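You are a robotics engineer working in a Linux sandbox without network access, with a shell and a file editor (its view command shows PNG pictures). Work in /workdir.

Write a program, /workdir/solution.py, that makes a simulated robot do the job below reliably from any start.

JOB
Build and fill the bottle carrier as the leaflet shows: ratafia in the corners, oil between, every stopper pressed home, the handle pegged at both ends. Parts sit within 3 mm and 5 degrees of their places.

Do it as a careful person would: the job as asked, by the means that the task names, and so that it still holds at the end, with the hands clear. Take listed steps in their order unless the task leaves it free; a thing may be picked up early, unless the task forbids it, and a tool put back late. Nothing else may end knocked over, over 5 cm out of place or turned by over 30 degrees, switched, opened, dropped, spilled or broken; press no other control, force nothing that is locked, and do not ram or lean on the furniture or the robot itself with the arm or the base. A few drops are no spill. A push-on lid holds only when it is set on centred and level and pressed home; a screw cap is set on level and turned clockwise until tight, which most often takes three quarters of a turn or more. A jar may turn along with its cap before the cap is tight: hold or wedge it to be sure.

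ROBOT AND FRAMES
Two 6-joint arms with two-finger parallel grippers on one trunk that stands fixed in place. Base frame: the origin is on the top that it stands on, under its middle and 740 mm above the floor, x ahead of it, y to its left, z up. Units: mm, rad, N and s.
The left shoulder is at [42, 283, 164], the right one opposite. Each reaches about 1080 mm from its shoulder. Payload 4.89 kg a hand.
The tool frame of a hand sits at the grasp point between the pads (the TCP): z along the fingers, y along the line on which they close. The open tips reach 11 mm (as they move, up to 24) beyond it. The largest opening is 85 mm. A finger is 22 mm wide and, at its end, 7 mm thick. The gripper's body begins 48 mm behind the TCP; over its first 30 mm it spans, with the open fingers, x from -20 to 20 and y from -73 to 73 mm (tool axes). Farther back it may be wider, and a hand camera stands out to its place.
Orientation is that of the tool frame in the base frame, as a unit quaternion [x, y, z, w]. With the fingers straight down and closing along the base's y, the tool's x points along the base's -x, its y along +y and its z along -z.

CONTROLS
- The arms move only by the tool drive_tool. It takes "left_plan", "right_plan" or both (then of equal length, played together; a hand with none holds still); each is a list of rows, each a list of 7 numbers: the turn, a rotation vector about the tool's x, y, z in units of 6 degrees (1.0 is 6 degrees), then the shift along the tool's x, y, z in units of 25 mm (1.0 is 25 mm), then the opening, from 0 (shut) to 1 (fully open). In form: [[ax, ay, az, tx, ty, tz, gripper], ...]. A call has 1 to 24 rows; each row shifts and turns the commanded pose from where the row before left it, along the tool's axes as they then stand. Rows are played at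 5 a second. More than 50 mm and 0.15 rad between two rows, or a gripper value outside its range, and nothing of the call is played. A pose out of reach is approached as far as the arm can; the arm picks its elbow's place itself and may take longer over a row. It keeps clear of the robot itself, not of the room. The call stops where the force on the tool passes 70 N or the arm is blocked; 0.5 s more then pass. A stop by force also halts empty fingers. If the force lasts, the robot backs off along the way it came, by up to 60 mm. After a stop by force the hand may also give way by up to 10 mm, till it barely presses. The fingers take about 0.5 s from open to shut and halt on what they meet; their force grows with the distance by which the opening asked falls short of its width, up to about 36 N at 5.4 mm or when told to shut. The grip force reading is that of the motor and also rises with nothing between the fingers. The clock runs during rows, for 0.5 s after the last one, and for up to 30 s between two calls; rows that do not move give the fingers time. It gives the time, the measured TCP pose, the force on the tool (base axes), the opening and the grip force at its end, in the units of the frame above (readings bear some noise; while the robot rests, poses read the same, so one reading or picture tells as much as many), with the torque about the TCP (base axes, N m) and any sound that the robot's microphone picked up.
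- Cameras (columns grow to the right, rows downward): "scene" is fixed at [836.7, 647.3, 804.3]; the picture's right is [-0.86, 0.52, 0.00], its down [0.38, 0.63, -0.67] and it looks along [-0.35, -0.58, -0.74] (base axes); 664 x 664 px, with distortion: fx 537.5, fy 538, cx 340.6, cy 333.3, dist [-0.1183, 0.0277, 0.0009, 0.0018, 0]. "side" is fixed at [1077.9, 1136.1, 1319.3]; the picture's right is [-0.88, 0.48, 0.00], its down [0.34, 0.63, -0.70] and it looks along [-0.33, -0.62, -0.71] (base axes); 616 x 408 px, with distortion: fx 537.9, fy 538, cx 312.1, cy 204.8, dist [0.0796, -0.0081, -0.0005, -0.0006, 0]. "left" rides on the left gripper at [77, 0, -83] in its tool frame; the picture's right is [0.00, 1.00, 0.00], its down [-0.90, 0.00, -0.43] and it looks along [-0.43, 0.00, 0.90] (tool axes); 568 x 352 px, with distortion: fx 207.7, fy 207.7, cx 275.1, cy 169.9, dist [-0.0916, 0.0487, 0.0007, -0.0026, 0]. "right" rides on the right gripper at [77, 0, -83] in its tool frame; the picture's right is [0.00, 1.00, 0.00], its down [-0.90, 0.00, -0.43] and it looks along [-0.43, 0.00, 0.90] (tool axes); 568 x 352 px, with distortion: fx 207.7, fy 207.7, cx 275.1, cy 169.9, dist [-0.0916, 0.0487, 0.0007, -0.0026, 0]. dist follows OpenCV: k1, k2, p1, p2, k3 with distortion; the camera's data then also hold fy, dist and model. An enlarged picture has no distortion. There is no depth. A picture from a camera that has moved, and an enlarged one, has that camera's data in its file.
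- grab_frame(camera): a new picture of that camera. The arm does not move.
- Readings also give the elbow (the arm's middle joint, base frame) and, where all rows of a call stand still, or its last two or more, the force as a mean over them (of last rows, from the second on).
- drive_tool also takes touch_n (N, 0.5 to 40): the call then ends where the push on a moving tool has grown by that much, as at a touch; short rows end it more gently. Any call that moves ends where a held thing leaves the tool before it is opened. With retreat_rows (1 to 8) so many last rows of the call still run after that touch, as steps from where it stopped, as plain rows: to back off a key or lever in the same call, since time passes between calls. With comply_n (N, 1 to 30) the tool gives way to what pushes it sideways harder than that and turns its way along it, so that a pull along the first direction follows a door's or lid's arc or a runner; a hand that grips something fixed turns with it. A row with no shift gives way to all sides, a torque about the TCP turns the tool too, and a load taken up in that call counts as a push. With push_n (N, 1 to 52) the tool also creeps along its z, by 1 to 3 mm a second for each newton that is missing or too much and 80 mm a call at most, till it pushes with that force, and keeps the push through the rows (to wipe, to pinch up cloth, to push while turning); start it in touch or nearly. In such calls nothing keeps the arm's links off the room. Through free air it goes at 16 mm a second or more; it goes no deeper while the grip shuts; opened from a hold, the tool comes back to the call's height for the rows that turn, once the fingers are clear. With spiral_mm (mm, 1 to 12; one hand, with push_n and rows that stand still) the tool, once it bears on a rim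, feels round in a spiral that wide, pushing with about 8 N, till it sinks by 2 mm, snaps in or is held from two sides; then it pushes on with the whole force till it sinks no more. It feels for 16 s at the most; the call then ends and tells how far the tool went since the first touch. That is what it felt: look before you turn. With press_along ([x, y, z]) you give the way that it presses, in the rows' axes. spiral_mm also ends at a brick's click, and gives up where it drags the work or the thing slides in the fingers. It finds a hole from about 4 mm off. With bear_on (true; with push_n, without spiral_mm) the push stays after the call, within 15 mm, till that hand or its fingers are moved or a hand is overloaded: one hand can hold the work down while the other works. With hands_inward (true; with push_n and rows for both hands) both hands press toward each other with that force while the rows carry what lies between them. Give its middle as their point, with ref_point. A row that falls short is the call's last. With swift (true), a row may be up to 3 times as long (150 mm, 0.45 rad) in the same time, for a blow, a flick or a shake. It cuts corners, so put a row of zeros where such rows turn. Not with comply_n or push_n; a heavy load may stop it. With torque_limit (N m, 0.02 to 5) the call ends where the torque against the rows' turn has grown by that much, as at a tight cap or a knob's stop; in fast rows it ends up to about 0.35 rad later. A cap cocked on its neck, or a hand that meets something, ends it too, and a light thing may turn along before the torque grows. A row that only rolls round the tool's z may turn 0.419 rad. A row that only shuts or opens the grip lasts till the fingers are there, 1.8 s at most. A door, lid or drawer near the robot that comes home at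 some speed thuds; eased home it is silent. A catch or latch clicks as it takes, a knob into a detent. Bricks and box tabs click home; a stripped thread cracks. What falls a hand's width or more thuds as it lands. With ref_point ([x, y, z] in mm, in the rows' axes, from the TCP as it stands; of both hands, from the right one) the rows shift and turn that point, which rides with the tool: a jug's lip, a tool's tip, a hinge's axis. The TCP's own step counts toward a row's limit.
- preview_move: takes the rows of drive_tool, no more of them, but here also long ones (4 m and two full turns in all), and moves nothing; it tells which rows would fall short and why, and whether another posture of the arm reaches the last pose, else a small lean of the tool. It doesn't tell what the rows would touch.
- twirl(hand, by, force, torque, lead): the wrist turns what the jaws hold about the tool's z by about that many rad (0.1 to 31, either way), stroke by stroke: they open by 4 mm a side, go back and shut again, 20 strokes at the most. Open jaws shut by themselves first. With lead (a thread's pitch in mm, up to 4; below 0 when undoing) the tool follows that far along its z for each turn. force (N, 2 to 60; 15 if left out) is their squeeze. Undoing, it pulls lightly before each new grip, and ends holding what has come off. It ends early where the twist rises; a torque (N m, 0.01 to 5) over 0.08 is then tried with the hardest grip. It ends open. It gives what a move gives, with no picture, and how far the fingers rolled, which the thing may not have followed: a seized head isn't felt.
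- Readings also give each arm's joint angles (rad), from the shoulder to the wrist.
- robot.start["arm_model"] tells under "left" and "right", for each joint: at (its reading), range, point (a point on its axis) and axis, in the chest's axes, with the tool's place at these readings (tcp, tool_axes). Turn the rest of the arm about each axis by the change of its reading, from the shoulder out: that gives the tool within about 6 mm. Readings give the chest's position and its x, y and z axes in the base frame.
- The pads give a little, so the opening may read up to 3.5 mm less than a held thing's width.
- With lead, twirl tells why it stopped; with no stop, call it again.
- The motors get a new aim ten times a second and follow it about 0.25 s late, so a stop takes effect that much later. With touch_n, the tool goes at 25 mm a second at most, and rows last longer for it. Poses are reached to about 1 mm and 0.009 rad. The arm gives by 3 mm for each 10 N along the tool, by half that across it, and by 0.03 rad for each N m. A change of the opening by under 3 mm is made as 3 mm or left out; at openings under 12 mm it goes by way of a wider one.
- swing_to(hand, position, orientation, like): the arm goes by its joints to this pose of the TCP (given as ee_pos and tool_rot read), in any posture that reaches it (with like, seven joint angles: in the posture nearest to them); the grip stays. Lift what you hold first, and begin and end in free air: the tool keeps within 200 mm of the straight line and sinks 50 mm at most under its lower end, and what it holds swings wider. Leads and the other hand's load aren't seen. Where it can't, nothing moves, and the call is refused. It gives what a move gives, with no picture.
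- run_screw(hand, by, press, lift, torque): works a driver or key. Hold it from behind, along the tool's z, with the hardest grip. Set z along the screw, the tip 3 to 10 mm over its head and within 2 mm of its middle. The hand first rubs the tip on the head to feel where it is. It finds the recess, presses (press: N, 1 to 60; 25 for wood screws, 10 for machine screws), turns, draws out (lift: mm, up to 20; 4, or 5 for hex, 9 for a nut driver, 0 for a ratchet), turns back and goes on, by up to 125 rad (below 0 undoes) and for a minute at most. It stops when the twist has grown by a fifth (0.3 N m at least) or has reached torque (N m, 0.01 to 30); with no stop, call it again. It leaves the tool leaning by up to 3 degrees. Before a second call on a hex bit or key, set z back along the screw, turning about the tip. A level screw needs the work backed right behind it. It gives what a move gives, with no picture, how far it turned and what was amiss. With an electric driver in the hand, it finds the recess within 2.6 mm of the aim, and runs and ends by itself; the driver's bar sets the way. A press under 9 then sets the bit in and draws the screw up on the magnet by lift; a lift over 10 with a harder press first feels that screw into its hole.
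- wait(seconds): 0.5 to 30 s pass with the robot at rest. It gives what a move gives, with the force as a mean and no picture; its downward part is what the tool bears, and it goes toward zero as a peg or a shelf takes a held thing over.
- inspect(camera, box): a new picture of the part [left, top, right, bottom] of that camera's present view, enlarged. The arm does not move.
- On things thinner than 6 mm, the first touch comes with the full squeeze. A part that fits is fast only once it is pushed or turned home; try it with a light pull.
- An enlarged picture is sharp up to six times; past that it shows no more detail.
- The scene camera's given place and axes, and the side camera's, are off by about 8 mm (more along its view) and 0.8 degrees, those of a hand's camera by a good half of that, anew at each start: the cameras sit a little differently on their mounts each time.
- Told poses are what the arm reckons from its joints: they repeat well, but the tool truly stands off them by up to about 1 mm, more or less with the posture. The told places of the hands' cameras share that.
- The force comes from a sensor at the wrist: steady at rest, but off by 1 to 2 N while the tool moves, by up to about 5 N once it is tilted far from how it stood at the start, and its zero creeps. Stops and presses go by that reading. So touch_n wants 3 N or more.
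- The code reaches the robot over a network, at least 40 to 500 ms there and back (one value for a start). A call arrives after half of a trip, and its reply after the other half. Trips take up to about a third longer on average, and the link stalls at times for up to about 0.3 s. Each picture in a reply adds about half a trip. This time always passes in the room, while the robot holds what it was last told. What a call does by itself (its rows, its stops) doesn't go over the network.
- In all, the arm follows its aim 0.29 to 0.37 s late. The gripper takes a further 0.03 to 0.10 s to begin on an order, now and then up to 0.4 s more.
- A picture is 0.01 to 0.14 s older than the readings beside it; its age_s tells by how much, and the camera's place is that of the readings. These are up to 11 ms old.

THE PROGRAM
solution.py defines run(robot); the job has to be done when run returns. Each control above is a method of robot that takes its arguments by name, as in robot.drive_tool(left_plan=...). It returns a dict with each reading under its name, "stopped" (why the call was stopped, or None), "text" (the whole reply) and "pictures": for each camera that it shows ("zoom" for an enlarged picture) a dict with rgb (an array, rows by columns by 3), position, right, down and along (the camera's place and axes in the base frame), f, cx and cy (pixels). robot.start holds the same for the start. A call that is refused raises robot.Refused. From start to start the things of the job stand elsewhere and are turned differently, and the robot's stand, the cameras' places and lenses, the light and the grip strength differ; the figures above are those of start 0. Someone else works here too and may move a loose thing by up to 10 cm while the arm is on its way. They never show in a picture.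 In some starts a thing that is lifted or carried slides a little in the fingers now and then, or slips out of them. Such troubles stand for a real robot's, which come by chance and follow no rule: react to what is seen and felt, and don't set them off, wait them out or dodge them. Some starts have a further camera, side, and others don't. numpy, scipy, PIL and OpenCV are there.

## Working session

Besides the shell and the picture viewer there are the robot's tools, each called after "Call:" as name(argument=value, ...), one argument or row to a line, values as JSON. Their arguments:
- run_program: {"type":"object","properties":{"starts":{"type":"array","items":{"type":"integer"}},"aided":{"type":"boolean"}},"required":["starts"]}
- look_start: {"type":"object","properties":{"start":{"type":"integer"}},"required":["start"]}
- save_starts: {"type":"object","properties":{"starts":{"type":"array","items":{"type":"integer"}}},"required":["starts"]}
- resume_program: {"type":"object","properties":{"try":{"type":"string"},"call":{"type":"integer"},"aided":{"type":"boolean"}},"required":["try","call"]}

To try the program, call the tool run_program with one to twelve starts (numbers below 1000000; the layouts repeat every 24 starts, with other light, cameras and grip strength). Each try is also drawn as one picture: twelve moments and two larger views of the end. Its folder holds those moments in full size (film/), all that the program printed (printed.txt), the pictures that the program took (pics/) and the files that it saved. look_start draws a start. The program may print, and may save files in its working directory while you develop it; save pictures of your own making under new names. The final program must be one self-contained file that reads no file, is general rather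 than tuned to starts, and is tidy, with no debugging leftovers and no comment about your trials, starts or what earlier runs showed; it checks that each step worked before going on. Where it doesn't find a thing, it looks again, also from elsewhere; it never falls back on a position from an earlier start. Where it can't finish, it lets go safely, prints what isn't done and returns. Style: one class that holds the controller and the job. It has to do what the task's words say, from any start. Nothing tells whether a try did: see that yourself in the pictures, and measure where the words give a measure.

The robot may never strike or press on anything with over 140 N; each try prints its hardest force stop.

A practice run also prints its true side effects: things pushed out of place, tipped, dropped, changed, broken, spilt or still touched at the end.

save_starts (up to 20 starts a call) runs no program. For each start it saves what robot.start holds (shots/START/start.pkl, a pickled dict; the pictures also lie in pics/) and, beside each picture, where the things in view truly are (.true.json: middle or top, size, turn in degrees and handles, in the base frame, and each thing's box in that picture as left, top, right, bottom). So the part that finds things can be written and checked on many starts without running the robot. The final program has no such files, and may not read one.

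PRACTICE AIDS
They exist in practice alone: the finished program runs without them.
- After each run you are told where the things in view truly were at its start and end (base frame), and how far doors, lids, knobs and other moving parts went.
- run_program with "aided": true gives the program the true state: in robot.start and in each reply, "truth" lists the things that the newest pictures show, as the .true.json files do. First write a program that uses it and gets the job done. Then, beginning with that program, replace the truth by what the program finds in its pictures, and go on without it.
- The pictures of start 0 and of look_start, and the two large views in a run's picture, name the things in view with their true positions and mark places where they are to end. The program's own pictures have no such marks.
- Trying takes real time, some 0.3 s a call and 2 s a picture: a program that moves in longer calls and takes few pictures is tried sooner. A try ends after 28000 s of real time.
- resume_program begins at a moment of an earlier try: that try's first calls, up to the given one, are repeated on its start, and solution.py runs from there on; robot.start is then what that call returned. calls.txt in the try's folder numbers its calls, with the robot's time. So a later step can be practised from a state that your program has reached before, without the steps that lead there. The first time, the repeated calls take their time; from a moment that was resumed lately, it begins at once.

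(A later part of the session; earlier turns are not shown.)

```bash
cd /workdir && sed -n 290,570p dev/p6_*.py; cat dev/mk.sh; cat dev/x_dev.py; cat dev/res.py; cat dev/lib.py
```

```text
        def will_do(carrier, margin):
            return (all(open_end(carrier @ seat.pose, margin) for seat in self.seats[-2:])
                    and self.imagine(lambda: all(map(self.can_take, pegs)), carrier, False))

        for pegs in (self.all_of("peg"), []):
            if will_do(self.carrier.pose, 5):
                return
            for margin in (14, 7):
                places = self.free_places(self.carrier, np.arange(-90, 91, 10) * DEG, margin - 1)
                if self.relocate(self.carrier, None, (pose for pose in places if will_do(pose, margin))):
                    return
        raise Trouble("there is no room to work at the carrier's ends")

    def lay_ready(self, peg, seat):
        """Moves a peg to where a hand can take it for its seat; returns whether that could be done."""
        def handy(pose):
            return any(hold.ease > 12 for hold in self.holds([peg], HANDS, pose=pose)) and self.choose(seat, [peg], pose)

        places = islice(self.free_places(peg, np.arange(-180, 180, 30) * DEG, 25), 2500)
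        return self.relocate(peg, PEG_PINCHES, (p for p in places if self.imagine(lambda: handy(p), self.carrier.pose, True)))

    def free_pegs(self):
        """Moves the pegs that no hand could get at once the carrier is full."""
        for peg, seat in zip(self.all_of("peg", "table"), self.seats[-2:]):
            if not self.imagine(lambda: self.can_take(peg), self.carrier.pose, True):
                self.lay_ready(peg, seat)

    def bring_to_hand(self, seat):
        """Moves a part that no hand can take as it lies, or a bottle that stands in its way."""
        if seat.kind == "peg" and any(self.lay_ready(peg, seat) for peg in self.suiting(seat)):
            return
        for thing in self.suiting(seat):
            for bottle in sorted(self.all_of("bottle", "table"), key=lambda b: apart(b.pose, thing.pose)):
                away = (pose for pose in self.free_places(bottle, [0], 40) if apart(pose, thing.pose) > 170)
                if 0 < apart(bottle.pose, thing.pose) < 150 and self.relocate(bottle, None, away):
                    return
        raise Trouble(f"no {seat.kind} was found within reach")

    # ------------------------------------------------------------ putting

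    def watch(self, hand, points, normal, later):
        """Takes the free hand to where its camera sees the points best, facing along the normal.

        It stays clear of the working hand's later poses. Returns whether there was such a place.
        """
        free = self.other(hand)
        rival = [np.concatenate(column) for column in zip(*(self.rival(free, pose) for pose in [self.aim[hand]] + later))]
        gauge = self.gauge(free, OPEN, self.obstacles(), rival=rival)
        blocks = self.obstacles(skip=[self.carrier]) + placed(self.tool(hand), hand_blocks(self.width(hand)) + CAMERA_BODY)
        options = []
        for heading in np.arange(-180, 180, 15) * DEG:
            for lean, distance in ((30, 340), (15, 340), (0, 340), (30, 450), (12, 450), (-5, 450)):
                pose = self.facing(free, points.mean(axis=0), distance, heading, lean * DEG)
                if self.room(gauge, [pose]) > 15:
                    seen = 1 - hidden((pose @ self.mount[free])[:3, 3], points, blocks).mean()
                    square = min(abs(np.cos(heading) * normal[0] + np.sin(heading) * normal[1]), 0.8)
                    effort = abs(self.posture(free, pose) - self.angles(free)).sum()
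                    options.append((3 * seen + 2 * square + lean * DEG - distance / 500 - 0.06 * effort, pose))
        return any(self.go(free, pose, OPEN) for _, pose in sorted(options, key=lambda option: -option[0])[:6])

    def sight(self, hand, watched):
        """Measures the carrier and the part that hangs over it, with the free hand's camera too if it watches."""
        shape, held = SHAPES["carrier"], apply(self.tool(hand), self.carried(hand))
        self.measure(hand, self.carrier)
        views = [self.look(hand, held, 12)]
        if watched:
            view = self.look(self.other(hand), np.vstack([apply(self.carrier.pose, shape.skin), held[held[:, 2] < 150]]), 8)
            span = [3, 3, 2, 0.2 * DEG, 0.2 * DEG, 0.5 * DEG]
            seen = fit(shape, self.carrier.pose, [view], span, (0, 0, RIM), self.in_the_way(self.carrier))
            if seen.share > 0.4 and seen.count > 60:
                view.pose = self.carrier.pose @ inv(seen.pose) @ view.pose
                views.append(view)
        self.measure_grip(hand, views)

    def over(self, hand, target, way):
        """The tool's pose that holds the part that way (base axes) off its place in the carrier."""
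        return shift(*way) @ self.carrier.pose @ target @ inv(self.load[hand].grip)

    def short_of(self, hand, target, back=Z):
        """How far the held part still is from its place."""
        return back @ (self.tool(hand) @ self.load[hand].grip - self.carrier.pose @ target)[:3, 3]

    def slide_in(self, hand, target, back, depth, slack, offsets, tip=(0, 0, 0), spirals=0):
        """Moves the held part against the direction back until it bears on its seat; returns whether it does.

        Where it catches, it feels round in up to so many spirals; then it draws back and tries the next offset.
        """
        across = unit(np.cross(back, (self.carrier.pose @ target)[:3, 1]))
        short = lambda: self.short_of(hand, target, back)
        for first, second in offsets:
            goal = self.over(hand, target, back * (depth + 3) + across * first + np.cross(back, across) * second)
            self.move(hand, goal, pace=8)
            self.settle(hand, goal, 0.4, apply(self.load[hand].grip, tip), back)
            touched = self.feel(hand, -back * 8, 4, 1.5) and short() > depth - 3
            touched = touched or self.feel(hand, -back * (short() + 6), 6, min(4, depth / 8))
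            for _ in range(spirals):
                if short() >= slack:
                    self.spiral(hand, -back)
            if touched and -3.5 < short() < slack:
                return True
            self.move(hand, shift(*back * (depth + 7 - short())) @ self.aim[hand], pace=10)
            if not touched:
                break
        return False

    def approach(self, hand, seat, target):
        """Brings the held part to where it starts into its seat, after a look at the carrier from above the bottles."""
        way = HANDLING[seat.kind]
        off = lambda vector: self.over(hand, target, (self.carrier.pose @ seat.pose)[:3, :3] @ vector)
        self.travel(hand, off(way.lookout))
        if not np.allclose(way.lookout, way.entry):
            self.measure(hand, self.carrier)
            self.travel(hand, off(way.entry), touch_n=7)

    def put_board(self, hand, seat, target):
        """Slides a divider or the handle down into its grooves."""
        depth = RIM - seat.pose[2, 3]
        self.approach(hand, seat, target)
        ends = SHAPES[seat.kind].skin[SHAPES[seat.kind].skin[:, 2] < 40]
        place = self.carrier.pose @ target
        watched = self.watch(hand, apply(shift(z=depth + 10) @ place, ends), place[:3, 1], [self.over(hand, target, 0 * Z)])
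        self.sight(hand, watched)
        for offsets in OFFSETS:
            self.move(hand, self.over(hand, target, Z * (depth + 7)))
            self.sight(hand, watched)
            if self.slide_in(hand, target, Z, depth, 5, offsets[:2], spirals=2):
                return self.let_go(hand, "carrier", self.load[hand].grasp.thick + 12, Z * 70)
        raise Trouble(f"the {seat.kind} does not go in")

    def put_bottle(self, hand, seat, target):
        for offsets in OFFSETS:
            self.approach(hand, seat, target)
            self.sight(hand, False)
            self.move(hand, self.over(hand, target, Z * (BOTTLE_HEIGHT + 8)))
            self.glide(hand, line(self.aim[hand], self.over(hand, target, Z * (RIM + 6)), 5), touch_n=6)
            if self.slide_in(hand, target, Z, RIM - FLOOR, 12, 2 * offsets[1:]):
                return self.let_go(hand, "carrier", 38, Z * 70)
        raise Trouble("the bottle does not go in")

    def put_cork(self, hand, seat, target):
        """Sets a cork into its bottle's mouth."""
        bottle = self.bottle_under(seat)
        on_bottle = lambda: inv(self.carrier.pose) @ flat(*bottle.pose[:2, 3], yaw_of(self.carrier.pose @ target), seat.pose[2, 3])
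        for offsets in OFFSETS:
            self.approach(hand, seat, on_bottle())
            view = self.look(hand, np.vstack([apply(self.tool(hand), self.carried(hand)), bottle.pose[:3, 3] + Z * 95]), 14)
            self.measure_grip(hand, [view])
            mouth = fit(MOUTH, flat(*bottle.pose[:2, 3], 0, FLOOR), [view], [5, 5, 0, 0, 0, 0], blockers=self.in_the_way(bottle))
            if mouth.share < 0.5 or mouth.count < 30:
                raise Trouble("the bottle's mouth was not seen")
            bottle.pose = mouth.pose
            if self.slide_in(hand, on_bottle(), Z, SHANK, 5, 1.5 * offsets):
                return self.let_go(hand, "carrier", 36, Z * 24)
        raise Trouble("the cork does not go in")

    def press_cork(self, seat):
        """Presses a cork home with shut fingers and feels how high it stands then."""
        cork, top = seat.part, seat.pose[2, 3] + CORK_HEIGHT
        hand, above = self.reach_over([*cork.pose[:2, 3], top + tip_reach(0) + 14])
        proud = lambda: self.tool(hand)[2, 3] - tip_reach(0) - top
        for force in (34, 40):
            if not self.feel(hand, -Z * 20, 4, 1.5) or not -2.5 < proud() < 9:
                raise Trouble("the cork is not where it was left")
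            self.feel(hand, -Z * 22, force, 2)
            seat.pressed = abs(proud()) < (2.5 if self.read.get("heard") or force == 40 else 0.4)
            self.move(hand, shift(z=30 if seat.pressed else 0) @ above, pace=12)
            if seat.pressed:
                cork.pose = flat(*cork.pose[:2, 3], 0, seat.pose[2, 3])
                return
        raise Trouble("a cork does not go home")

    def reach_over(self, point):
        """Brings the nearest hand that can get there to a point, fingers shut and down; returns the hand and its pose."""
        for hand in sorted(HANDS, key=lambda h: np.linalg.norm(self.tool(h)[:3, 3] - point)):
            self.make_way(hand)
            if self.jaws[hand]:
                self.set_jaws(hand, 0)
            for spin in (0, 60, -60, 120, -120, 180):
                pose = hand_pose(point, heading_of(self.aim[hand]) + spin * DEG)
                lowered = self.arm_room(hand, self.posture(hand, shift(z=-30) @ pose), pack(self.obstacles()), self.rival(hand))
                if lowered > 0 and self.go(hand, pose):
                    return hand, pose
        raise Trouble("no hand can get over the cork")

    def put_peg(self, hand, seat, target):
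        """Pushes a peg through its socket and the handle's leg until its head meets the socket."""
        outward = lambda: -(self.carrier.pose @ target)[:3, 0]
        for offsets in OFFSETS:
            self.approach(hand, seat, target)
            place = self.carrier.pose @ target
            view = self.look(hand, np.vstack([apply(self.tool(hand), self.carried(hand)), apply(place, X * 9)]), 10)
            self.measure_grip(hand, [view])
            hole = fit(HOLE, place, [view], [0, 3, 2.5, 0, 0, 0], blockers=self.in_the_way(self.carrier)[-2:])
            aimed = inv(self.carrier.pose) @ hole.pose if hole.share > 0.4 else target
            if self.slide_in(hand, aimed, outward(), PIN_TIP - 9, 1.5, 1.5 * offsets, X * PIN_TIP):
                return self.let_go(hand, "carrier", 30, outward() * 25 + Z * 10)
        raise Trouble("the peg does not go in")

    # ------------------------------------------------------------ the job

    def take_for(self, seat):
        """Gets a part for a seat into a hand; returns the hand and the way round in which the part is to go in."""
        for _ in range(6):
            for hand, thing in self.load.items():
                if thing and thing.kind == seat.kind:
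                    hold = Bag(hand=hand, thing=thing, grasp=thing.grasp, grip=thing.grip, lifted=self.aim[hand])
                    target = self.best_target(hold, seat)[1]
                    if target is not None:
                        return hand, target
            self.put_back()
            if seat.kind == "bottle":
                self.free_pegs()
            hold = self.choose(seat, self.suiting(seat))
            self.pick(hold) if hold else self.bring_to_hand(seat)
        raise Trouble(f"there is no way to bring the {seat.kind} to its place")

    def fill(self, seat):
        """Puts a part into a seat."""
        hand, target = self.take_for(seat)
        thing = self.load[hand]
        put = {"bottle": self.put_bottle, "cork": self.put_cork, "peg": self.put_peg}.get(seat.kind, self.put_board)
        try:
            put(hand, seat, target)
        finally:
            seat.part = thing if thing.where == "carrier" else None

    def lift_hands(self):
        """Takes both hands straight up, clear of the things on the table."""
        for hand in HANDS:
            self.rise(hand, 200 - self.present_gauge(hand).lowest(self.aim[hand]))

    def build(self):
        """Does what is still to do, in the leaflet's order."""
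        if not self.all_of("bottle", "carrier"):
            self.make_room()
        for seat in self.seats:
            if seat.part is None:
                self.fill(seat)
            if seat.kind == "cork" and not seat.pressed:
                self.press_cork(seat)

    def undone(self):
        return [f"{seat.kind} not {'pressed home' if seat.part else 'in place'}" for seat in self.seats
                if seat.part is None or (seat.kind == "cork" and not seat.pressed)]

    @staticmethod
    def attempt(*steps):
        """Runs steps until one meets trouble; returns whether none did."""
        try:
            for step in steps:
                step()
            return True
        except Trouble as trouble:
            print("Trouble:", trouble)
            return False

    def work(self):
        """Builds, and after any trouble looks at everything anew, for as long as that gets it further."""
        setbacks = []
        while not self.attempt(self.lift_hands, self.survey, self.build):
            setbacks.append(len(self.undone()))
            if setbacks.count(setbacks[-1]) == TRIES:
                break
            if setbacks.count(setbacks[-1]) > 1:
                self.attempt(self.lift_hands, self.put_back)
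        self.attempt(self.lift_hands, self.put_back)
        self.attempt(self.lift_hands, *(lambda hand=hand: self.park(hand) for hand in HANDS))
        print("Not done: " + "; ".join(self.undone()) if self.undone() else "The carrier is built and filled.")


def run(robot):
    CarrierJob(robot).work()
cd /workdir; cat dev/p[1-7]_*.py $@ > solution.py; python3 -m py_compile solution.py && wc -l solution.py


# ================================================================ development logging
import zlib as _zl, base64 as _b64, pickle as _pk, time as _tm, traceback as _tb, os as _os
_J = Bag(job=None, n=0, fits=[], views={}, checks={})
def _P(p): return '(%.1f %.1f %.1f|%.1f t%.1f)' % (*p[:3, 3], yaw_of(p) / DEG, tilt_of(p) / DEG)
def _F(v, n=1): return '[' + ' '.join('%.*f' % (n, x) for x in v) + ']'
_LOG = open('log.txt', 'w')
def _say(*a): print('%6.1f #%d' % (_J.job.read['t'], _J.n), *a, file=_LOG, flush=True)
_print = print
def print(*a, **k):
    if not k: _say('PRINT', *a)
    _print(*a, **k)
class _Robot:
    def __init__(s, r): s.r = r; s.start = r.start; s.Refused = r.Refused
    def __getattr__(s, k):
        def f(**kw):
            _J.n += 1
            return getattr(s.r, k)(**kw)
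        return f
_fit = fit
def fit(part, guess, views, span, pivot=(0, 0, 0), blockers=(), budget=2500):
    r = _fit(part, guess, views, span, pivot, blockers, budget)
    if budget != 600 and part is not PADS and _J.job.carrier is not None:
        name = ([k for k in SHAPES if SHAPES[k] is part] + ['other'])[0]
        d = step_of(shift(*-np.array(pivot, float)) @ inv(guess) @ r.pose @ shift(*pivot))
        _say('  fit%d %s %s sh %.2f n %d d' % (len(_J.fits), name, [v.id for v in views], r.share, r.count), _F(d[:3]), _F(d[3:] / DEG), _P(r.pose))
        _J.fits.append(dict(kind=name, guess=guess, pose=r.pose, span=span, pivot=pivot, blockers=list(blockers), views=[(v.id, v.pose) for v in views]))
    return r
def _wrap(name, before=None, after=None):
    old = getattr(CarrierJob, name)
    def new(s, *a, **k):
        try:
            if before: before(s, *a, **k)
        except Exception as e: _say('LOGERR', name, e)
        r = old(s, *a, **k)
        try:
            if after: after(s, r, *a, **k)
        except Exception as e: _say('LOGERR', name, e)
        return r
    setattr(CarrierJob, name, new)
def _snap(s, v, *a):
    v.id = len(_J.views)
    _J.views[v.id] = dict(jpg=cv2.imencode('.jpg', v.rgb, [1, 97])[1], f=v.f, centre=v.centre, hand=v.hand, tool=v.tool, blockers=list(v.blockers), mount=s.mount[v.hand], call=_J.n)
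_wrap('snap', after=_snap)
_wrap('drive', after=lambda s, r, h, p, width=None, **o: (r or o or width is not None) and _say('  drive', h, o, 'w', width, '->', s.width(h), _P(s.tool(h)), 'F', _F(s.force(h)), (r or '').replace('the force on the tool changed by as much as was asked; the commanded pose now lies on the row', 'TOUCH')[:(34 if r and 'as much as' in r else 200)], ''))
_wrap('drive', after=lambda s, r, *a, **k: [_say('  EXTRA', k, s.read[k]) for k in s.read if k not in _KNOWN and not any(w in k for w in ('mean force', 'joints allow', 'stopped in row'))])
_KNOWN = {'t', 'text', 'stopped', 'pictures', 'chest position', 'chest axes', 'truth'} | {h + '_' + k for h in HANDS for k in ('ee_pos', 'tool_rot', 'force', 'torque', 'width', 'grasp_force', 'joint angles', 'elbow')}
def _state(j): return _pk.dumps({k: ({h: {a: (np.zeros(b.shape, 'u1') if a == 'rgb' else b) for a, b in v[h].items()} for h in HANDS} if k == 'lens' else v) for k, v in vars(j).items() if k not in ('robot', 'skins', 'read', 'lift_hands', 'survey', 'work')})
def _check(s, *a): _J.checks[_J.n] = _zl.compress(_state(s)); _say('CHECK')
_wrap('fill', before=_check)
_wrap('make_room', before=_check)
_wrap('lift_hands', before=_check)
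_wrap('pick', after=_check)
_wrap('drive', after=lambda s, r, h, *a, **k: getattr(_J, 'g', None) is not None and _J.e.append(_F(step_of(inv(s.tool(h)) @ _J.g)[:3], 1)))
_wrap('settle', before=lambda s, h, g, *a: vars(_J).update(n0=_J.n, g=g, e=[]), after=lambda s, r, h, g, *a: _say('  settle', ''.join(_J.e[:-1]), _F(step_of(inv(s.tool(h)) @ g)[:3], 2), _F(step_of(inv(s.tool(h)) @ g)[3:] / DEG, 2)))
_wrap('pick', before=lambda s, o: _say('PICK', o.hand, o.thing.kind, _P(o.thing.pose), 'heading %.0f tilt %.0f' % (heading_of(o.lifted) / DEG, tilt_of(o.lifted) / DEG), 'cpu %.0f' % _tm.process_time()))
_wrap('spiral', after=lambda s, r, h, *a: _say('  SPIRAL', _P(s.tool(h)), [l for l in s.read['text'].split('\n') if not l.startswith(('left_', 'right_', 't:', 'chest'))]))
_wrap('set_down', before=lambda s, h, p: _say('SETDOWN', h, _P(p)))
_wrap('watch', after=lambda s, r, h, *a: _say('  watch', r, _P(s.tool(s.other(h)))))
_wrap('slide_in', after=lambda s, r, h, t, b, *a, **k: _say('  slide_in', r, 'short %.2f' % s.short_of(h, t, b)))
_wrap('take_stock', after=lambda s, r, *a: _say('STOCK', r, ' '.join(t.kind[:6] + _P(t.pose) for t in s.things if t.where == 'table' or t.kind in ('carrier', 'leaflet'))))
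def run(robot):
    if '_RESUME' in globals():
        j = _J.job = CarrierJob.__new__(CarrierJob)
        vars(j).update(_pk.loads(_zl.decompress(_b64.b64decode(_RESUME[1]))), robot=_Robot(robot), skins={}, read=robot.start)
        _J.n = _RESUME[0]
        for old, new in zip(j.seats, seats()): old.pose = new.pose
        if '_patch' in globals(): _patch(j)
        _skip = {'lift_hands', 'survey'}
        for name in list(_skip):
            setattr(j, name, lambda name=name: delattr(j, name))
    else:
        j = _J.job = CarrierJob(_Robot(robot))
    try:
        j.work()
    except Exception:
        _say(_tb.format_exc()); _print(_tb.format_exc()[-500:])
    _pk.dump(dict(checks=_J.checks, fits=_J.fits, views=_J.views, things=j.things, mount=j.mount, table=j.table, job={k: v for k, v in vars(j).items() if k not in ('robot', 'skins', 'lift_hands', 'survey', 'work', 'clear_part')}), open('dev.pkl', 'wb'))
# usage: res.py RUN CALL [extra files]: builds solution.py that resumes from that checkpoint
import sys,glob,pickle,zlib,base64,os,numpy as np
D=pickle.load(open(glob.glob(f'/workdir/runs/{sys.argv[1]}*/dev.pkl')[0],'rb')); n=int(sys.argv[2])
if n in D.get('checks',{}): z=D['checks'][n]
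else:
    print('final state used; checks:',list(D.get('checks',{})))
    st={k:v for k,v in D['job'].items() if k!='read'}
    for h in st['lens']: st['lens'][h]['rgb']=np.zeros(st['lens'][h]['rgb'].shape,'u1')
    z=zlib.compress(pickle.dumps(st))
open('/tmp/x_res.py','w').write(f'_RESUME = ({n}, {base64.b64encode(z)!r})\n')
os.system('sh /workdir/dev/mk.sh dev/x_dev.py /tmp/x_res.py '+' '.join(sys.argv[3:]))
import pickle,sys,time,glob,json
sys.path.insert(0,"/workdir/dev")
for _f in sorted(glob.glob('/workdir/dev/p[1-4]_*.py')): exec(compile(open(_f).read(),_f,'exec'))
_s=open('/workdir/dev/meas.py').read(); exec(_s[_s.index('from mont'):].replace('def edges(','def edges0(').replace('def ray(','def ray0('))
def draw(view,items,z=1,gamma=.8):
    im=cv2.resize((255*(view.rgb[:,:,::-1]/255.)**gamma).astype('u1'),None,fx=z,fy=z,interpolation=cv2.INTER_CUBIC)
    for it in items:
        part,pose=it[:2]; m=match(part,pose,view,2,it[2] if len(it)>2 else ())
        for p,f,o in zip(project(view,apply(pose,m.points)),m.found,m.offset):
            cv2.circle(im,tuple(np.round((p+.5)*z-.5).astype(int).tolist()),1 if z>1.5 else 0,(0,255,0) if f and abs(o)<1.2 else (255,0,255),-1)
    return im
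def P3(p): return '(%.1f %.1f %.1f | %.2f tilt %.2f)'%(*p[:3,3],yaw_of(p)/DEG,tilt_of(p)/DEG)
exec(compile(''.join(open(f).read() for f in sorted(glob.glob('/workdir/dev/p[5-7]_*.py'))),'p5','exec'))
def fake(s):
    return CarrierJob(Bag(start=start(s)))
def views_of(run,mounts=None,pre=''):
    out=[]
    for p in pickle.load(open(f'/workdir/runs/{run}/log.pkl','rb')):
        if not p['name'].startswith(pre): continue
        m=mounts[p['hand']] if mounts else CAMERA
        v=Bag(rgb=cv2.imdecode(p['png'],1),pose=p['tool']@m,f=p['f'],centre=p['centre'],blockers=placed(p['tool'],hand_blocks(max(p['width'],0))),slopes={},hand=p['hand'],tool=p['tool'],name=p['name'],width=p['width'])
        out.append(v)
    return out
from lay import things as truth_of
S8=[0,1,2,10,11,13,15,21]
def survey_views(s):
    M=pickle.load(open('/tmp/mounts.pkl','rb'))
    return views_of(f'008_start{s}',{h:M[s,h][0] for h in HANDS},'survey')

def dev(run):
    return pickle.load(open(glob.glob(f'/workdir/runs/{run}*/dev.pkl')[0],'rb'))
def dview(D,i,pose=None):
    p=D['views'][i]
    return Bag(rgb=cv2.imdecode(p['jpg'],1),pose=p['tool']@D['mount'][p['hand']] if pose is None else pose,f=p['f'],centre=p['centre'],blockers=list(p['blockers']),slopes={},hand=p['hand'],tool=p['tool'],id=i)
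def show(run,ks,cols=3,z=1,guess=False):
    D=dev(run); ims=[]
    for k in ks:
        f=D['fits'][k]
        for i,pose in f['views']:
            im=draw(dview(D,i,pose),[(SHAPES[f['kind']],f['guess' if guess else 'pose'],f['blockers'])],z); cv2.putText(im,f'fit{k} v{i}',(4,14),0,.5,(0,255,255)); ims.append(im)
    mont(ims,cols)

def restore(run):
    D=dev(run); j=CarrierJob.__new__(CarrierJob); vars(j).update(D['job']); j.skins={}; return j
def checkpoint(run,n):
    import zlib
    D=dev(run); j=CarrierJob.__new__(CarrierJob); vars(j).update(pickle.loads(zlib.decompress(D['checks'][n]))); j.skins={}
    j.read={}
    for h in HANDS:
        j.read.update({h+'_ee_pos':j.aim[h][:3,3],h+'_tool_rot':Rotation.from_matrix(j.aim[h][:3,:3]).as_quat(),h+'_width':j.jaws[h],h+'_joint angles':j.posture(h,j.aim[h])})
    return j
```

```bash
cd /workdir && cat dev/p3_*.py dev/p4_*.py; cat dev/sim.py
```

```text
# ---------------------------------------------------------------- fitting shapes to pictures

def make_view(picture, pose, blockers=()):
    """An undistorted picture with its camera's pose and the blocks that hide parts of it."""
    return Bag(rgb=picture["rgb"], pose=pose, f=picture["f"], centre=np.array([picture["cx"], picture["cy"]]),
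               blockers=list(blockers), slopes={})


def project(view, points):
    local = (points - view.pose[:3, 3]) @ view.pose[:3, :3]
    return view.centre + view.f * local[..., :2] / np.maximum(local[..., 2:], 1.0)


def in_picture(view, pixels, border=3):
    height, width = view.rgb.shape[:2]
    return ((pixels >= border) & (pixels < [width - 1 - border, height - 1 - border])).all(axis=-1)


def sample(image, pixels):
    where = pixels.astype(np.float32).reshape(-1, pixels.shape[-2], 2)
    values = cv2.remap(image, where, None, cv2.INTER_LINEAR, borderMode=cv2.BORDER_REPLICATE)
    return values.reshape(pixels.shape[:-1] + image.shape[2:])


def contrast(view, pixels, normals, blur, tone):
    """How strong an edge with each normal is at its pixels, relative to the brightness there."""
    key = round(blur, 1)
    if key not in view.slopes:
        smooth = cv2.GaussianBlur(view.rgb.astype(np.float32), (0, 0), key)
        level = cv2.GaussianBlur(smooth.mean(axis=2), (0, 0), 2 * key + 2)[..., None] + 20
        view.slopes[key] = [cv2.Scharr(smooth, -1, *d) * (key + 0.7) / (13 * level) for d in ((1, 0), (0, 1))]
    across = sum(sample(image, pixels) * normals[..., k:k + 1] for k, image in enumerate(view.slopes[key]))
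    return np.linalg.norm(across, axis=-1) / 1.5 if tone is None else np.maximum(-across @ tone, 0)


def outline(part, pose, view, blockers=()):
    """The edge samples of a part that a view shows: points on the part, and outward normals in the picture."""
    eye = apply(inv(pose), view.pose[:3, 3])
    edges = part.edges
    rays = unit(eye - edges[:, :3])
    front1, front2 = (edges[:, 6:9] * rays).sum(1) > 0, (edges[:, 9:12] * rays).sum(1) > 0
    crease = front1 & front2
    keep = ((front1 != front2) | (crease & (edges[:, 12] > 0))) & (abs((edges[:, 3:6] * rays).sum(1)) < 0.97)
    keep &= in_picture(view, project(view, apply(pose, edges[:, :3])), 5)
    edges, crease = edges[keep], crease[keep]
    outward = edges[:, 9:12] + edges[:, 6:9] * np.where(crease, -1, 1)[:, None]
    points = apply(pose, edges[:, :3])
    seen = ~hidden(eye, edges[:, :3] + 0.7 * (edges[:, 6:9] + edges[:, 9:12]), part.blocks)
    seen &= ~hidden(view.pose[:3, 3], points, view.blockers + list(blockers))
    pixels = project(view, points)
    along = unit(project(view, points + edges[:, 3:6] @ pose[:3, :3].T * 0.1) - pixels)
    normals = np.c_[-along[:, 1], along[:, 0]]
    side = ((project(view, points + outward @ pose[:3, :3].T * 0.1) - pixels) * normals).sum(1)
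    return edges[seen, :3], (normals * np.where(side < 0, -1, 1)[:, None])[seen]


def match(part, pose, view, reach, blockers=()):
    """The picture's edge next to each visible sample, within reach (pixels)."""
    points, normals = outline(part, pose, view, blockers)
    if not len(points):
        return Bag(points=points, normals=normals, pixels=normals, found=np.zeros(0, bool), offset=np.zeros(0))
    pixels = project(view, apply(pose, points))
    steps = np.arange(-np.ceil(reach) - 1, np.ceil(reach) + 1.1, 0.5)
    spots = pixels[:, None] + normals[:, None] * steps[:, None]
    along = np.c_[-normals[:, 1], normals[:, 0]][:, None] * 1.5
    profile = sum(contrast(view, spots + along * k, normals[:, None], 0.8, part.tone) for k in (-1, 0, 1)) / 3
    inner = profile[:, 1:-1]
    peaks = (inner >= profile[:, :-2]) & (inner > profile[:, 2:])
    best = (np.sqrt(inner) * peaks * np.exp(-(steps[1:-1] / reach) ** 2)).argmax(axis=1)
    before, top, after = (profile[np.arange(len(best)), best + k] for k in range(3))
    offset = steps[best + 1] + 0.25 * np.clip((before - after) / np.minimum(before - 2 * top + after, -1e-9), -1, 1)
    found = (top > 0.06) & (top >= before) & (top >= after)
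    return Bag(points=points, normals=normals, pixels=pixels + normals * offset[:, None], found=found, offset=offset)


def misfit(view, pose, matches):
    return ((matches.pixels - project(view, apply(pose, matches.points))) * matches.normals).sum(1)[matches.found]


def scale_of(view, pose, part):
    """Pixels for each mm at the part."""
    return view.f / np.linalg.norm(apply(pose, part.edges[:, :3].mean(axis=0)) - view.pose[:3, 3])


def sweep(part, pose, views, span, pivot, blockers, budget):
    """The pose on a grid of +-span round the given one whose edges agree best with the views."""
    arms = part.edges[:, :3] - pivot
    travel = span * np.r_[1, 1, 1, [np.linalg.norm(np.cross(axis, arms), axis=1).max() for axis in (X, Y, Z)]]
    pitch = 0.7
    while np.prod(2 * np.round(travel / pitch) + 1) > budget:
        pitch *= 1.1
    ticks = [np.linspace(-s, s, 2 * n + 1) if n else [0] for s, n in zip(span, np.round(travel / pitch).astype(int))]
    steps = np.stack(np.meshgrid(*ticks), -1).reshape(-1, 6)
    turns = Rotation.from_rotvec(steps[:, 3:]).as_matrix()
    score = np.zeros(len(steps))
    for view in views:
        points, normals = outline(part, pose, view, blockers)
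        if len(points) > 5:
            every = len(points) // 160 + 1
            tried = (points[::every] - pivot) @ turns.transpose(0, 2, 1) + steps[:, None, :3] + pivot
            blur = np.clip(0.45 * pitch * scale_of(view, pose, part), 0.8, 8)
            strength = contrast(view, project(view, apply(pose, tried)), normals[::every], blur, part.tone)
            score += np.tanh(strength / 0.2).sum(axis=1) * np.sqrt(every)
    score *= 1 - 0.04 * ((steps / np.maximum(span, 1e-9)) ** 2).max(axis=1)
    return pose @ shift(*pivot) @ nudge(steps[score.argmax()]) @ shift(*-pivot), pitch


def fit(part, guess, views, span, pivot=(0, 0, 0), blockers=(), budget=2500):
    """The part's pose within about +-span (shift, turn about the pivot, in its own axes) of the guess.

    Also gives the share of its edges that the pictures bear out, their count and the pose's covariance.
    """
    span, pivot = np.asarray(span, float), np.asarray(pivot, float)
    pose, pitch = sweep(part, guess, views, span, pivot, blockers, budget)
    free = span > 0
    prior = np.diag(1 / span[free] ** 2)
    about = lambda step: shift(*pivot) @ nudge(step) @ shift(*-pivot)
    for reach in (max(1.5 * pitch, 1.5), max(0.7 * pitch, 0.9), 0.6, 0.4):
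        scales = [scale_of(view, pose, part) for view in views]
        sets = [match(part, pose, view, max(1.8, reach * s), blockers) for view, s in zip(views, scales)]
        width = np.concatenate([np.full(m.found.sum(), max(0.6, 0.35 * reach * s)) for m, s in zip(sets, scales)])
        errors = lambda at: np.concatenate([misfit(view, at, m) for view, m in zip(views, sets)])
        error = errors(pose)
        slope = np.array([(error - errors(pose @ about(d * 1e-3))) * 1e3 for d in np.eye(6)[free]]).T
        step, drift = np.zeros(6), step_of(shift(*-pivot) @ inv(guess) @ pose @ shift(*pivot))[free]
        for _ in range(6):
            weight = 0.25 / (1 + ((error - slope @ step[free]) / width) ** 2) ** 2
            normal = slope.T @ (slope * weight[:, None]) + prior
            step[free] = np.linalg.solve(normal, slope.T @ (weight * error) - prior @ drift)
        pose = pose @ about(step)
    close = abs(errors(pose)) < 2 * width
    covariance = np.zeros((6, 6))
    covariance[np.ix_(free, free)] = np.linalg.inv(normal)
    return Bag(pose=pose, share=close.sum() / max(1, sum(len(m.points) for m in sets)), count=close.sum(),
               covariance=covariance)


def calibrate(mount, pad_views, views, carrier):
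    """The camera's pose on its hand that best explains its pictures of the pads and of the carrier."""
    part, scale = SHAPES["carrier"], np.array([1, 1, 1, 0.01, 0.01, 0.01])
    fits = [fit(part, carrier, [view], [12, 12, 0, 0, 0, 4 * DEG]) for view in views]
    sights = [(view, f.pose) for view, f in zip(views, fits) if f.count > 100 and f.share > 0.5]
    for reach in (5, 3, 3):
        pads = [(view, match(PADS, view.tool, view, reach)) for view in pad_views]
        rims = [(view, match(part, pose, view, 2)) for view, pose in sights]

        def errors(step):
            for view in pad_views + views:
                view.pose = view.tool @ mount @ nudge(step[:6] * scale)
            at = carrier @ flat(step[6], step[7], step[8] / 100)
            return np.concatenate([misfit(view, view.tool, m) / 2 for view, m in pads]
                                  + [misfit(view, at, m) for view, m in rims] + [step / 20])

        step = optimize.least_squares(errors, np.zeros(9), loss="cauchy", f_scale=0.5).x
        errors(step)
        mount, carrier = mount @ nudge(step[:6] * scale), carrier @ flat(step[6], step[7], step[8] / 100)
        sights = [(view, carrier) for view, _ in sights]
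    return mount if len(sights) > 1 else None


# ---------------------------------------------------------------- searching the table

TABLE = np.array([[-60.0, -600.0], [740.0, 600.0]])


def level_grid(corners, z, pitch):
    return np.stack(np.meshgrid(*(np.arange(a, b, pitch) for a, b in corners.T), [z], indexing="ij"), -1)[:, :, 0]


def tints(view):
    """A picture's colours as log ratios to the bare table's, which is the greenest large area in it."""
    if not hasattr(view, "tints"):
        logs = np.log(view.rgb.astype(np.float32) + 8)
        pixels = project(view, level_grid(TABLE, 0, 8))
        colours = sample(logs, pixels)[in_picture(view, pixels)]
        warmth = colours[:, 0] - colours[:, 1]
        view.tints = logs - np.median(colours[abs(warmth - np.percentile(warmth, 20)) < 0.06], axis=0)
    return view.tints


def colours_at(views, points):
    """How light, how warm and how yellow most of the views show the points."""
    layers = []
    for view in views:
        pixels = project(view, points)
        covered = np.zeros(view.rgb.shape[:2], np.uint8)
        for frame, half, _ in view.blockers:
            corners = apply(frame, np.array(list(np.ndindex(2, 2, 2))) * 2 * half - half)
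            if apply(inv(view.pose), corners)[:, 2].min() > 5:
                cv2.fillConvexPoly(covered, cv2.convexHull(project(view, corners).astype(np.int32)), 1)
        seen = in_picture(view, pixels) & (sample(covered, pixels) == 0)
        layers.append(np.where(seen[..., None], sample(tints(view), pixels), np.inf))
    layers = np.sort(np.stack(layers, -1))
    count = np.isfinite(layers).sum(axis=-1, keepdims=True)
    middle = sum(np.take_along_axis(layers, k, -1) for k in (np.maximum(count - 1, 0) // 2, count // 2)) / 2
    red, green, blue = np.moveaxis(np.nan_to_num(middle[..., 0], posinf=0), -1, 0)
    return Bag(light=red, warm=red - green, yellow=green - blue)


def ramp(value, low, high):
    return np.clip((value - low) / (high - low), 0, 1)


def pale_wood(c):
    return np.maximum(c.light + c.warm, -0.2) * ramp(c.yellow, 0.7, 0.45) * ramp(c.warm, 0.0, 0.25)


def brown(c):
    return 2.2 * np.clip(c.warm, 0, 0.42) * ramp(c.light, 0.7, 0.5) * ramp(c.yellow, 0.5, 0.3)


def paper(c):
    return ramp(c.light, 0.1, 0.6) * ramp(c.warm, 0.4, 0.3) * ramp(c.yellow, 0.4, 0.2)


def lightness(c):
    return np.clip(c.light, -2, 0.3) + 2


def dots(*corners, count=12):
    """Points along the path through the corners."""
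    corners = np.array(corners, float)
    return np.vstack([np.linspace(a, b, count, endpoint=len(corners) == 2) for a, b in zip(corners, corners[1:])])


def outline_dots(x, y, count=8):
    return dots((x, y), (-x, y), (-x, -y), (x, -y), (x, y), count=count)


def arc(radius, start=0.0, length=2 * np.pi):
    angles = start + np.linspace(0, length, 10, endpoint=False)
    return radius * np.c_[np.cos(angles), np.sin(angles)]


def half_arcs(radius):
    return [arc(radius, k * np.pi / 2, np.pi) for k in range(4)]


def sign(colour, z, base, period, on, off, pitch=2.0):
    """How a part whose origin is at height base shows at height z: spots with the colour, and spots without."""
    return Bag(colour=colour, z=z, base=base, period=period, on=on, off=off, pitch=pitch)


def bar_sign(z, base, half, gap):
    on = [dots((0, 0), (s * (half - 24), 0), count=6) for s in SIDES]
    on += [dots((s * (half - 22), 0), (s * (half - 3), 0), count=5) for s in SIDES]
    off = [dots((-half, s * gap), (half, s * gap)) for s in SIDES]
    off.append(np.vstack([dots((s * (half + 6), 0), (s * (half + 13), 0), count=3) for s in SIDES]))
    return sign(pale_wood, z, base, np.pi, on, off)


SIGNS = {
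    "leaflet": sign(paper, 4, 0, 2 * np.pi, [dots((-7, 0), (-7, s * 202)) for s in SIDES],
                    [dots((7, -200), (7, 200), count=20)] + [dots((-5, s * 218), (-20, s * 232), count=4) for s in SIDES], 4),
    "carrier": sign(pale_wood, RIM, 0, np.pi, [outline_dots(81, 54.5)], [outline_dots(92, 65.5)]),
    "handle": bar_sign(176, 12, 92, 20),
    "long divider": bar_sign(60, 12, 76, 10),
    "short divider": bar_sign(60, 12, 50, 10),
    "cork": sign(pale_wood, 34, 6, 0, [arc(4), arc(10)], half_arcs(19)),
    "bottle": sign(lightness, BOTTLE_HEIGHT - 1, 0, 0, half_arcs(10.5), [arc(2), arc(5.5)], 1.5),
    "peg": sign(brown, 12, 9, 2 * np.pi, [outline_dots(6, 6, 2), dots((11, 0), (25, 0), count=5)],
                [dots((15, 10), (30, 10), (38, 0), (30, -10), (15, -10), count=3),
                 dots((8, 16), (-16, 16), (-16, -16), (8, -16), count=4)], 1.5),
}


def table_top(views):
    """The outline of the table, as far as the views show it."""
    grid = level_grid(TABLE, 0, 6)
    colours = colours_at(views, grid)
    bare = (colours.warm < 0.08) & (abs(colours.yellow) < 0.12) & (abs(colours.light) < 0.6) & (colours.light != 0)
    return cv2.convexHull(grid[ndimage.binary_opening(bare, iterations=3)][:, :2].astype(np.float32))


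def within(outline, point):
    """How far a point lies inside an outline."""
    return cv2.pointPolygonTest(outline, (float(point[0]), float(point[1])), True)


def spots(kind, views, corners, table, known, most):
    """The poses on the table, outside of the known blocks, at which the views look most like a part."""
    look = SIGNS[kind]
    grid = level_grid(corners, look.z, look.pitch)
    plan = look.colour(colours_at(views, grid)).astype(np.float32)
    on_table = cv2.fillConvexPoly(np.zeros(plan.shape, np.uint8), ((table - corners[0]) / look.pitch).astype(np.int32)[..., ::-1], 1)
    anchors = np.argwhere((plan > 0.3) & (on_table > 0))
    reach = max(np.linalg.norm(region, axis=1).max() for region in look.on) / look.pitch
    rows = []
    for yaw in np.linspace(0, look.period, int(look.period * reach / 1.3) + 1, endpoint=False):
        regions = [np.round(region @ turn(Z * yaw)[:2, :2].T / look.pitch).astype(int) for region in look.on + look.off]
        middles, weakest, strongest = anchors - regions[0][0], np.full(len(anchors), np.inf), np.zeros(len(anchors))
        for k, region in enumerate(regions):
            cells = middles[:, None] + region
            mean = plan.take(cells[..., 0] * plan.shape[1] + cells[..., 1], mode="clip").mean(axis=1)
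            weakest, strongest = (np.minimum(weakest, mean), strongest) if k < len(look.on) else (weakest, np.maximum(strongest, mean))
            keep = weakest - strongest > 0.3
            middles, weakest, strongest = middles[keep], weakest[keep], strongest[keep]
        rows.append(np.c_[corners[0] + middles * look.pitch, np.full(len(middles), yaw), weakest - strongest])
    rows, found = np.vstack(rows), []
    while len(rows) and len(found) < most:
        x, y, yaw, score = rows[rows[:, 3].argmax()]
        rows = rows[np.hypot(rows[:, 0] - x, rows[:, 1] - y) > 24]
        if within(table, (x, y)) > 5 and distance_to(known, np.array([[x, y, z] for z in (4, 30, 60)])).min() > 5:
            found.append((flat(x, y, yaw, look.base), score))
    return found


def holds_oil(views, bottle):
    points = apply(bottle, level_grid(np.array([[-6, -6], [7, 7]]), 75, 3))
    return np.median(colours_at(views, points).yellow) > 0.5


def best_views(views, pose, most=5):
    """The views that show a place from nearest by."""
    point = pose[:3, 3] + Z * 40
    showing = [view for view in views if in_picture(view, project(view, point), 15)
               and not hidden(view.pose[:3, 3], point[None], view.blockers)[0]]
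    return sorted(showing, key=lambda view: np.linalg.norm(view.pose[:3, 3] - point))[:most]


def find(kind, views, corners, table, known, most):
    """The poses of up to so many parts of a kind, the likeliest first."""
    found = []
    for pose, score in spots(kind, views, corners, table, known, most + 3):
        seen_in = best_views(views, pose)
        if seen_in:
            spin = 4 * DEG * (SIGNS[kind].period > 0) * (1 + 2 * (kind == "peg"))
            result = fit(SHAPES[kind], pose, seen_in, [6, 6, 0, 0, 0, spin], blockers=known, budget=600)
            if result.share > (0.4 if kind == "leaflet" else 0.58) and score * result.share > 0.28:
                found.append((score * result.share, result.pose))
    return [pose for _, pose in sorted(found, key=lambda item: -item[0])[:most]]


# offline kinematic dry run of the planning: python3 dev/sim.py [v] layouts...
exec(open('/workdir/dev/lib.py').read())
import copy,traceback
WORLDS=pickle.load(open('/workdir/dev/worlds.pkl','rb'))
def fit(part,guess,*a,**k): return Bag(pose=guess,share=1,count=100)
def why(j,hand,pose,width,skip=(),carried=None,rival=None,q=None):
    q=j.posture(hand,pose) if q is None else q
    if q is None: return 'no IK'
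    out=[]; pts=apply(pose,j.hand_skin(width)); m,r=j.spheres(hand,q); L=slice(0,-6)
    for name,bl in [('post',POST),('walls',j.walls)]+[(t.kind,placed(t.pose,SHAPES[t.kind].blocks)) for t in j.things if t.where!='hand' and not any(t is s for s in skip)]:
        a,b=distance_to(bl,pts).min(),(distance_to(bl,m[L])-r[L]).min()
        c=99 if carried is None else distance_to(bl,apply(pose,carried)).min()
        if min(a,b,c)<6: out.append(f'{name} h{a:.0f} a{b:.0f} c{c:.0f}')
    if rival is not None:
        g=(np.linalg.norm(m[:,None]-rival[0],axis=2)-r[:,None]-rival[1]).min()-12
        if g<6: out.append(f'rival {g:.0f}')
    return f'q{q[0]:.2f}/{q[1]:.2f}/{q[6]:.1f} '+'; '.join(out)
class Sim(CarrierJob):
    def __init__(s,n,verbose=False,jitter=None):
        st=start(n%24); CarrierJob.__init__(s,Bag(start=st)); s.read=dict(st); s.n=n; s.v=verbose
        w=copy.deepcopy(WORLDS[n%24]); vars(s).update(w); s.carrier=s.all_of('carrier')[0]; s.walls=walls(s.table[...,0].max(),abs(yaw_of(s.all_of('leaflet')[0].pose))<np.pi/2); s.first=True
        s.notes=[]; s.least=99; s.rows=0; s.target=None; s.checks=[]
    def say(s,*a):
        if s.v: print('   ',*a)
    def note(s,m): s.notes.append(m); s.say('NOTE',m)
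    def drive(s,hand,poses,width=None,**o):
        k=len(s.clear_part(hand,poses))
        if k<len(poses): s.note(f'GUARD {hand} in {sys._getframe(2).f_code.co_name}/{sys._getframe(3).f_code.co_name} '+why(s,hand,poses[k],s.jaws[hand],rival=s.rival(hand)))
        s.jaws[hand]=s.jaws[hand] if width is None else width
        q=s.angles(hand); rv=s.rival(hand); bl=s.obstacles(); worst=(99,None,None)
        for p in poses:
            q2=follow(s.arms[hand],q,p)
            if q2 is None: s.note(f'UNREACHABLE {hand} {P3(p)} in {sys._getframe(2).f_code.co_name}/{sys._getframe(3).f_code.co_name}'); break
            q=q2; m,r=s.spheres(hand,q); s.rows+=1
            c=min((distance_to(bl,m[:-6])-r[:-6]).min(),(np.linalg.norm(m[:,None]-rv[0],axis=2)-r[:,None]-rv[1]).min())
            if c<worst[0]: worst=(c,p,q)
            s.read.update({hand+'_ee_pos':p[:3,3],hand+'_tool_rot':Rotation.from_matrix(p[:3,:3]).as_quat(),hand+'_joint angles':q})
        if worst[0]<0: s.note(f'ARMHIT {hand} {worst[0]:.0f} in {sys._getframe(2).f_code.co_name}/{sys._getframe(3).f_code.co_name} '+why(s,hand,worst[1],s.jaws[hand],rival=rv,q=worst[2]))
        s.least=min(s.least,worst[0]); s.aim[hand]=poses[-1]
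        t=s.load[hand] or s.target
        s.read[hand+'_width']=(s.target or t.grasp).thick if t and s.jaws[hand]==0 else s.jaws[hand]
    def feel(s,hand,way,force,pace=4):
        f=sys._getframe(1); name=f.f_code.co_name; L=f.f_locals; hit=False
        if name=='slide_in' and force==6: way=unit(way)*s.short_of(hand,L['target'],L['back']); hit=True
        if name=='set_down': way=unit(way)*(np.linalg.norm(way)-6); hit=True
        if name=='press_cork': way=Z*(L['top']+tip_reach(0)-s.tool(hand)[2,3]); hit=True
        s.drive(hand,line(s.aim[hand],shift(*way)@s.aim[hand],10)); return hit
    def look(s,*a,**k): return Bag(pose=np.eye(4))
    def measure(s,*a,**k): pass
    def measure_grip(s,*a,**k): pass
    def snap(s,*a): return Bag()
    def survey(s):
        if not s.first:
            for h in HANDS: s.park(h)
            return
        s.first=False
        v=s.scan([(430, 265, h) for h in (120, 0, -120)] + [(440, 130, h) for h in (-179, -60, 60)])
        if len(v)<12: s.note('VIEWS %d'%len(v))
    def pick(s,hold):
        hand,thing,grasp=hold.hand,hold.thing,hold.grasp.pose
        s.say('PICK',hand,thing.kind,P3(thing.pose),'heading %.0f lean %.0f'%(heading_of(thing.pose@grasp)/DEG,tilt_of(grasp)/DEG),'cpu %.0f'%time.process_time())
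        s.target=hold.grasp
        try: CarrierJob.pick(s,hold)
        finally: s.target=None
    def set_down(s,hand,pose):
        t=s.load[hand]; d=step_of(inv(t.pose)@pose); s.note(f'moved {t.kind} {np.linalg.norm(d[:2]):.0f}mm {d[5]/DEG:.0f}deg'); CarrierJob.set_down(s,hand,pose)
    def watch(s,*a):
        r=CarrierJob.watch(s,*a)
        if not r: s.note('NOWATCH '+s.load[a[0]].kind)
        return r
    def play(s):
        t=time.process_time(); err=''
        try: s.lift_hands(); s.survey(); s.build(); s.lift_hands(); s.survey()
        except Trouble as e:
            tb=traceback.extract_tb(e.__traceback__); err=f'FAIL {e} in '+'/'.join(f.name for f in tb[2:] )+f' seat {sum(x.part is not None for x in s.seats)}'
            s.tb=e.__traceback__
            while s.tb.tb_next: s.tb=s.tb.tb_next
            s.loc=s.tb.tb_frame.f_locals
        print(s.n,err or 'ok','least %.0f rows %d cpu %.0f'%(s.least,s.rows,time.process_time()-t),s.notes,flush=True)
        return s
def _one(n): Sim(n,'v' in sys.argv).play()
if __name__=='__main__' and sys.argv[0].endswith('sim.py'):
    ns=[int(a) for a in sys.argv[1:] if a.isdigit()] or list(range(24))
    import multiprocessing as mp
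    cv2.setNumThreads(1)
    with mp.Pool(2) as p: p.map(_one,ns,1)
```

```bash
cd /workdir && awk '$2 ~ /^#(29[0-9]|30[0-9]|31[0-2])$/' runs/033_start49/log.txt | cut -c1-220; echo ------; awk '$2 ~ /^#(54[5-9]|55[0-9]|56[0-9])$/' runs/033_start49/log.txt | cut -c1-260
```

```text
 748.1 #290   drive left {'touch_n': 6} w None -> 24.4 (456.9 -58.0 130.3|-143.5 t0.3) F [-0.8 0.3 -1.0] stopped in row 14 (left hand): TOU 
 748.1 #290   slide_in True short 2.63
 749.8 #291   drive left {} w 38 -> 37.7 (456.9 -58.1 130.3|-143.5 t0.8) F [-0.6 0.7 1.0]  
 752.4 #292 CHECK
 752.4 #292 PICK left bottle (540.8 -381.2 0.0|0.0 t0.0) heading 60 tilt 45 cpu 101
 758.8 #293   drive left {} w 42 -> 41.6 (456.5 -57.7 200.0|-143.5 t0.8) F [-0.9 0.6 0.4]  
 764.0 #295   fit41 bottle [71] sh 0.61 n 88 d [0.5 -0.3 0.0] [0.0 0.0 0.0] (541.3 -381.5 0.0|0.0 t0.0)
 766.5 #296   settle  [0.76 -0.19 -0.10] [-0.08 0.11 -0.19]
 768.8 #297   drive left {'touch_n': 6} w None -> 41.6 (542.1 -379.5 122.4|-120.3 t44.9) F [1.4 -1.5 0.6]  
 768.8 #297   settle  [0.54 -0.30 -0.46] [-0.08 0.11 -0.19]
 770.4 #298   drive left {} w 0 -> 24.8 (542.2 -379.4 122.6|-120.3 t44.9) F [2.1 -1.8 1.2]  
 772.7 #299 CHECK
 781.8 #302   fit42 carrier [72] sh 0.96 n 66 d [-0.4 0.1 0.0] [0.0 0.0 -0.3] (513.5 -49.5 0.0|36.0 t0.0)
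 781.8 #303   fit43 bottle [73] sh 0.56 n 59 d [-0.4 -0.2 2.8] [-0.1 0.3 -0.0] (485.9 -103.2 152.6|36.3 t0.3)
 781.8 #303 PRINT Trouble: the left arm has no room for its move
 781.8 #303 CHECK
 794.6 #306   drive right {} w 85.0 -> 85.3 (429.8 -264.6 430.3|60.1 t0.3) F [-0.3 0.5 0.4]  
 799.7 #308   drive right {} w 85.0 -> 85.3 (429.8 -264.4 430.3|-179.9 t0.3) F [0.1 0.4 0.4]  
 804.8 #310   drive right {} w 85.0 -> 85.3 (429.9 -264.2 430.3|-60.3 t0.1) F [0.1 0.3 0.3]  
 808.5 #312   drive right {} w 85.0 -> 85.3 (440.1 -130.0 430.3|-1.1 t0.3) F [-0.2 0.1 0.2]  
------
1367.4 #546   settle  [0.22 0.24 0.05] [0.00 -0.00 0.04]
1369.7 #547   drive left {'touch_n': 6} w None -> 32.8 (669.4 -67.2 30.3|-59.4 t0.0) F [-0.8 -0.2 1.9]  
1369.7 #547   settle  [0.35 0.20 0.05] [0.00 -0.00 0.04]
1371.3 #548   drive left {} w 0 -> 18.1 (669.4 -67.2 30.2|-59.4 t0.0) F [-0.7 0.3 2.3]  
1373.6 #549 CHECK
1373.6 #549 SETDOWN left (628.1 92.6 9.0|-25.5 t0.0)
1384.6 #551   settle  [-0.06 -0.09 -0.60] [0.14 0.09 -0.11]
1388.2 #552   drive left {'touch_n': 4} w None -> 18.1 (628.8 92.5 30.1|154.5 t0.2) F [-1.2 0.3 2.4] stopped in row 14 (left hand): TOU 
1389.8 #553   drive left {} w 32 -> 32.1 (628.8 92.5 30.1|154.5 t0.2) F [-1.2 0.3 1.6]  
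1394.2 #556   fit77 peg [106] sh 0.88 n 123 d [-0.2 -0.1 0.0] [0.0 0.0 -0.1] (628.3 92.7 9.0|-25.7 t0.0)
1394.2 #556 PICK right peg (628.3 92.7 9.0|-25.7 t0.0) heading -26 tilt 24 cpu 168
1402.3 #558   drive right {} w 32 -> 32.3 (409.5 -254.9 510.3|-179.9 t0.4) F [0.1 0.8 0.5]  
1407.8 #560   fit78 peg [107] sh 0.83 n 106 d [-1.3 -0.2 0.0] [0.0 0.0 0.2] (627.0 93.1 9.0|-25.6 t0.0)
1412.0 #562   settle  [-0.17 -0.35 0.57] [-0.11 0.05 -0.03]
1415.2 #563   drive right {'touch_n': 6} w None -> 32.3 (616.3 103.9 56.7|154.0 t24.5) F [-0.6 1.6 -0.4] stopped in row 7 (right hand): the arm was blocked (forearm on something outside); the commanded pose is now the measured one 
1415.2 #563   EXTRA the right forearm leant on something, up to 82 N 
1415.2 #563   EXTRA hardest press of base, trunk or arm so far 81 N
1415.2 #563   EXTRA stops so far 1
1415.2 #563 PRINT Trouble: the fingers met something on the way to the peg
1415.2 #563 CHECK
1419.3 #564   EXTRA hardest press of base, trunk or arm so far 81 N
1419.3 #564   EXTRA stops so far 1
1423.3 #565   EXTRA hardest press of base, trunk or arm so far 81 N
1423.3 #565   EXTRA stops so far 1
1428.0 #566   drive left {} w 85.0 -> 85.3 (431.5 265.6 429.6|-60.4 t0.3) F [-0.5 0.1 2.0]  
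1428.0 #566   EXTRA hardest press of base, trunk or arm so far 81 N
1428.0 #566   EXTRA stops so far 1
1433.2 #568   drive left {} w 85.0 -> 85.3 (429.8 265.2 429.1|180.0 t0.1) F [-0.8 1.0 1.2]  
1433.2 #568   EXTRA hardest press of base, trunk or arm so far 81 N
1433.2 #568   EXTRA stops so far 1
```

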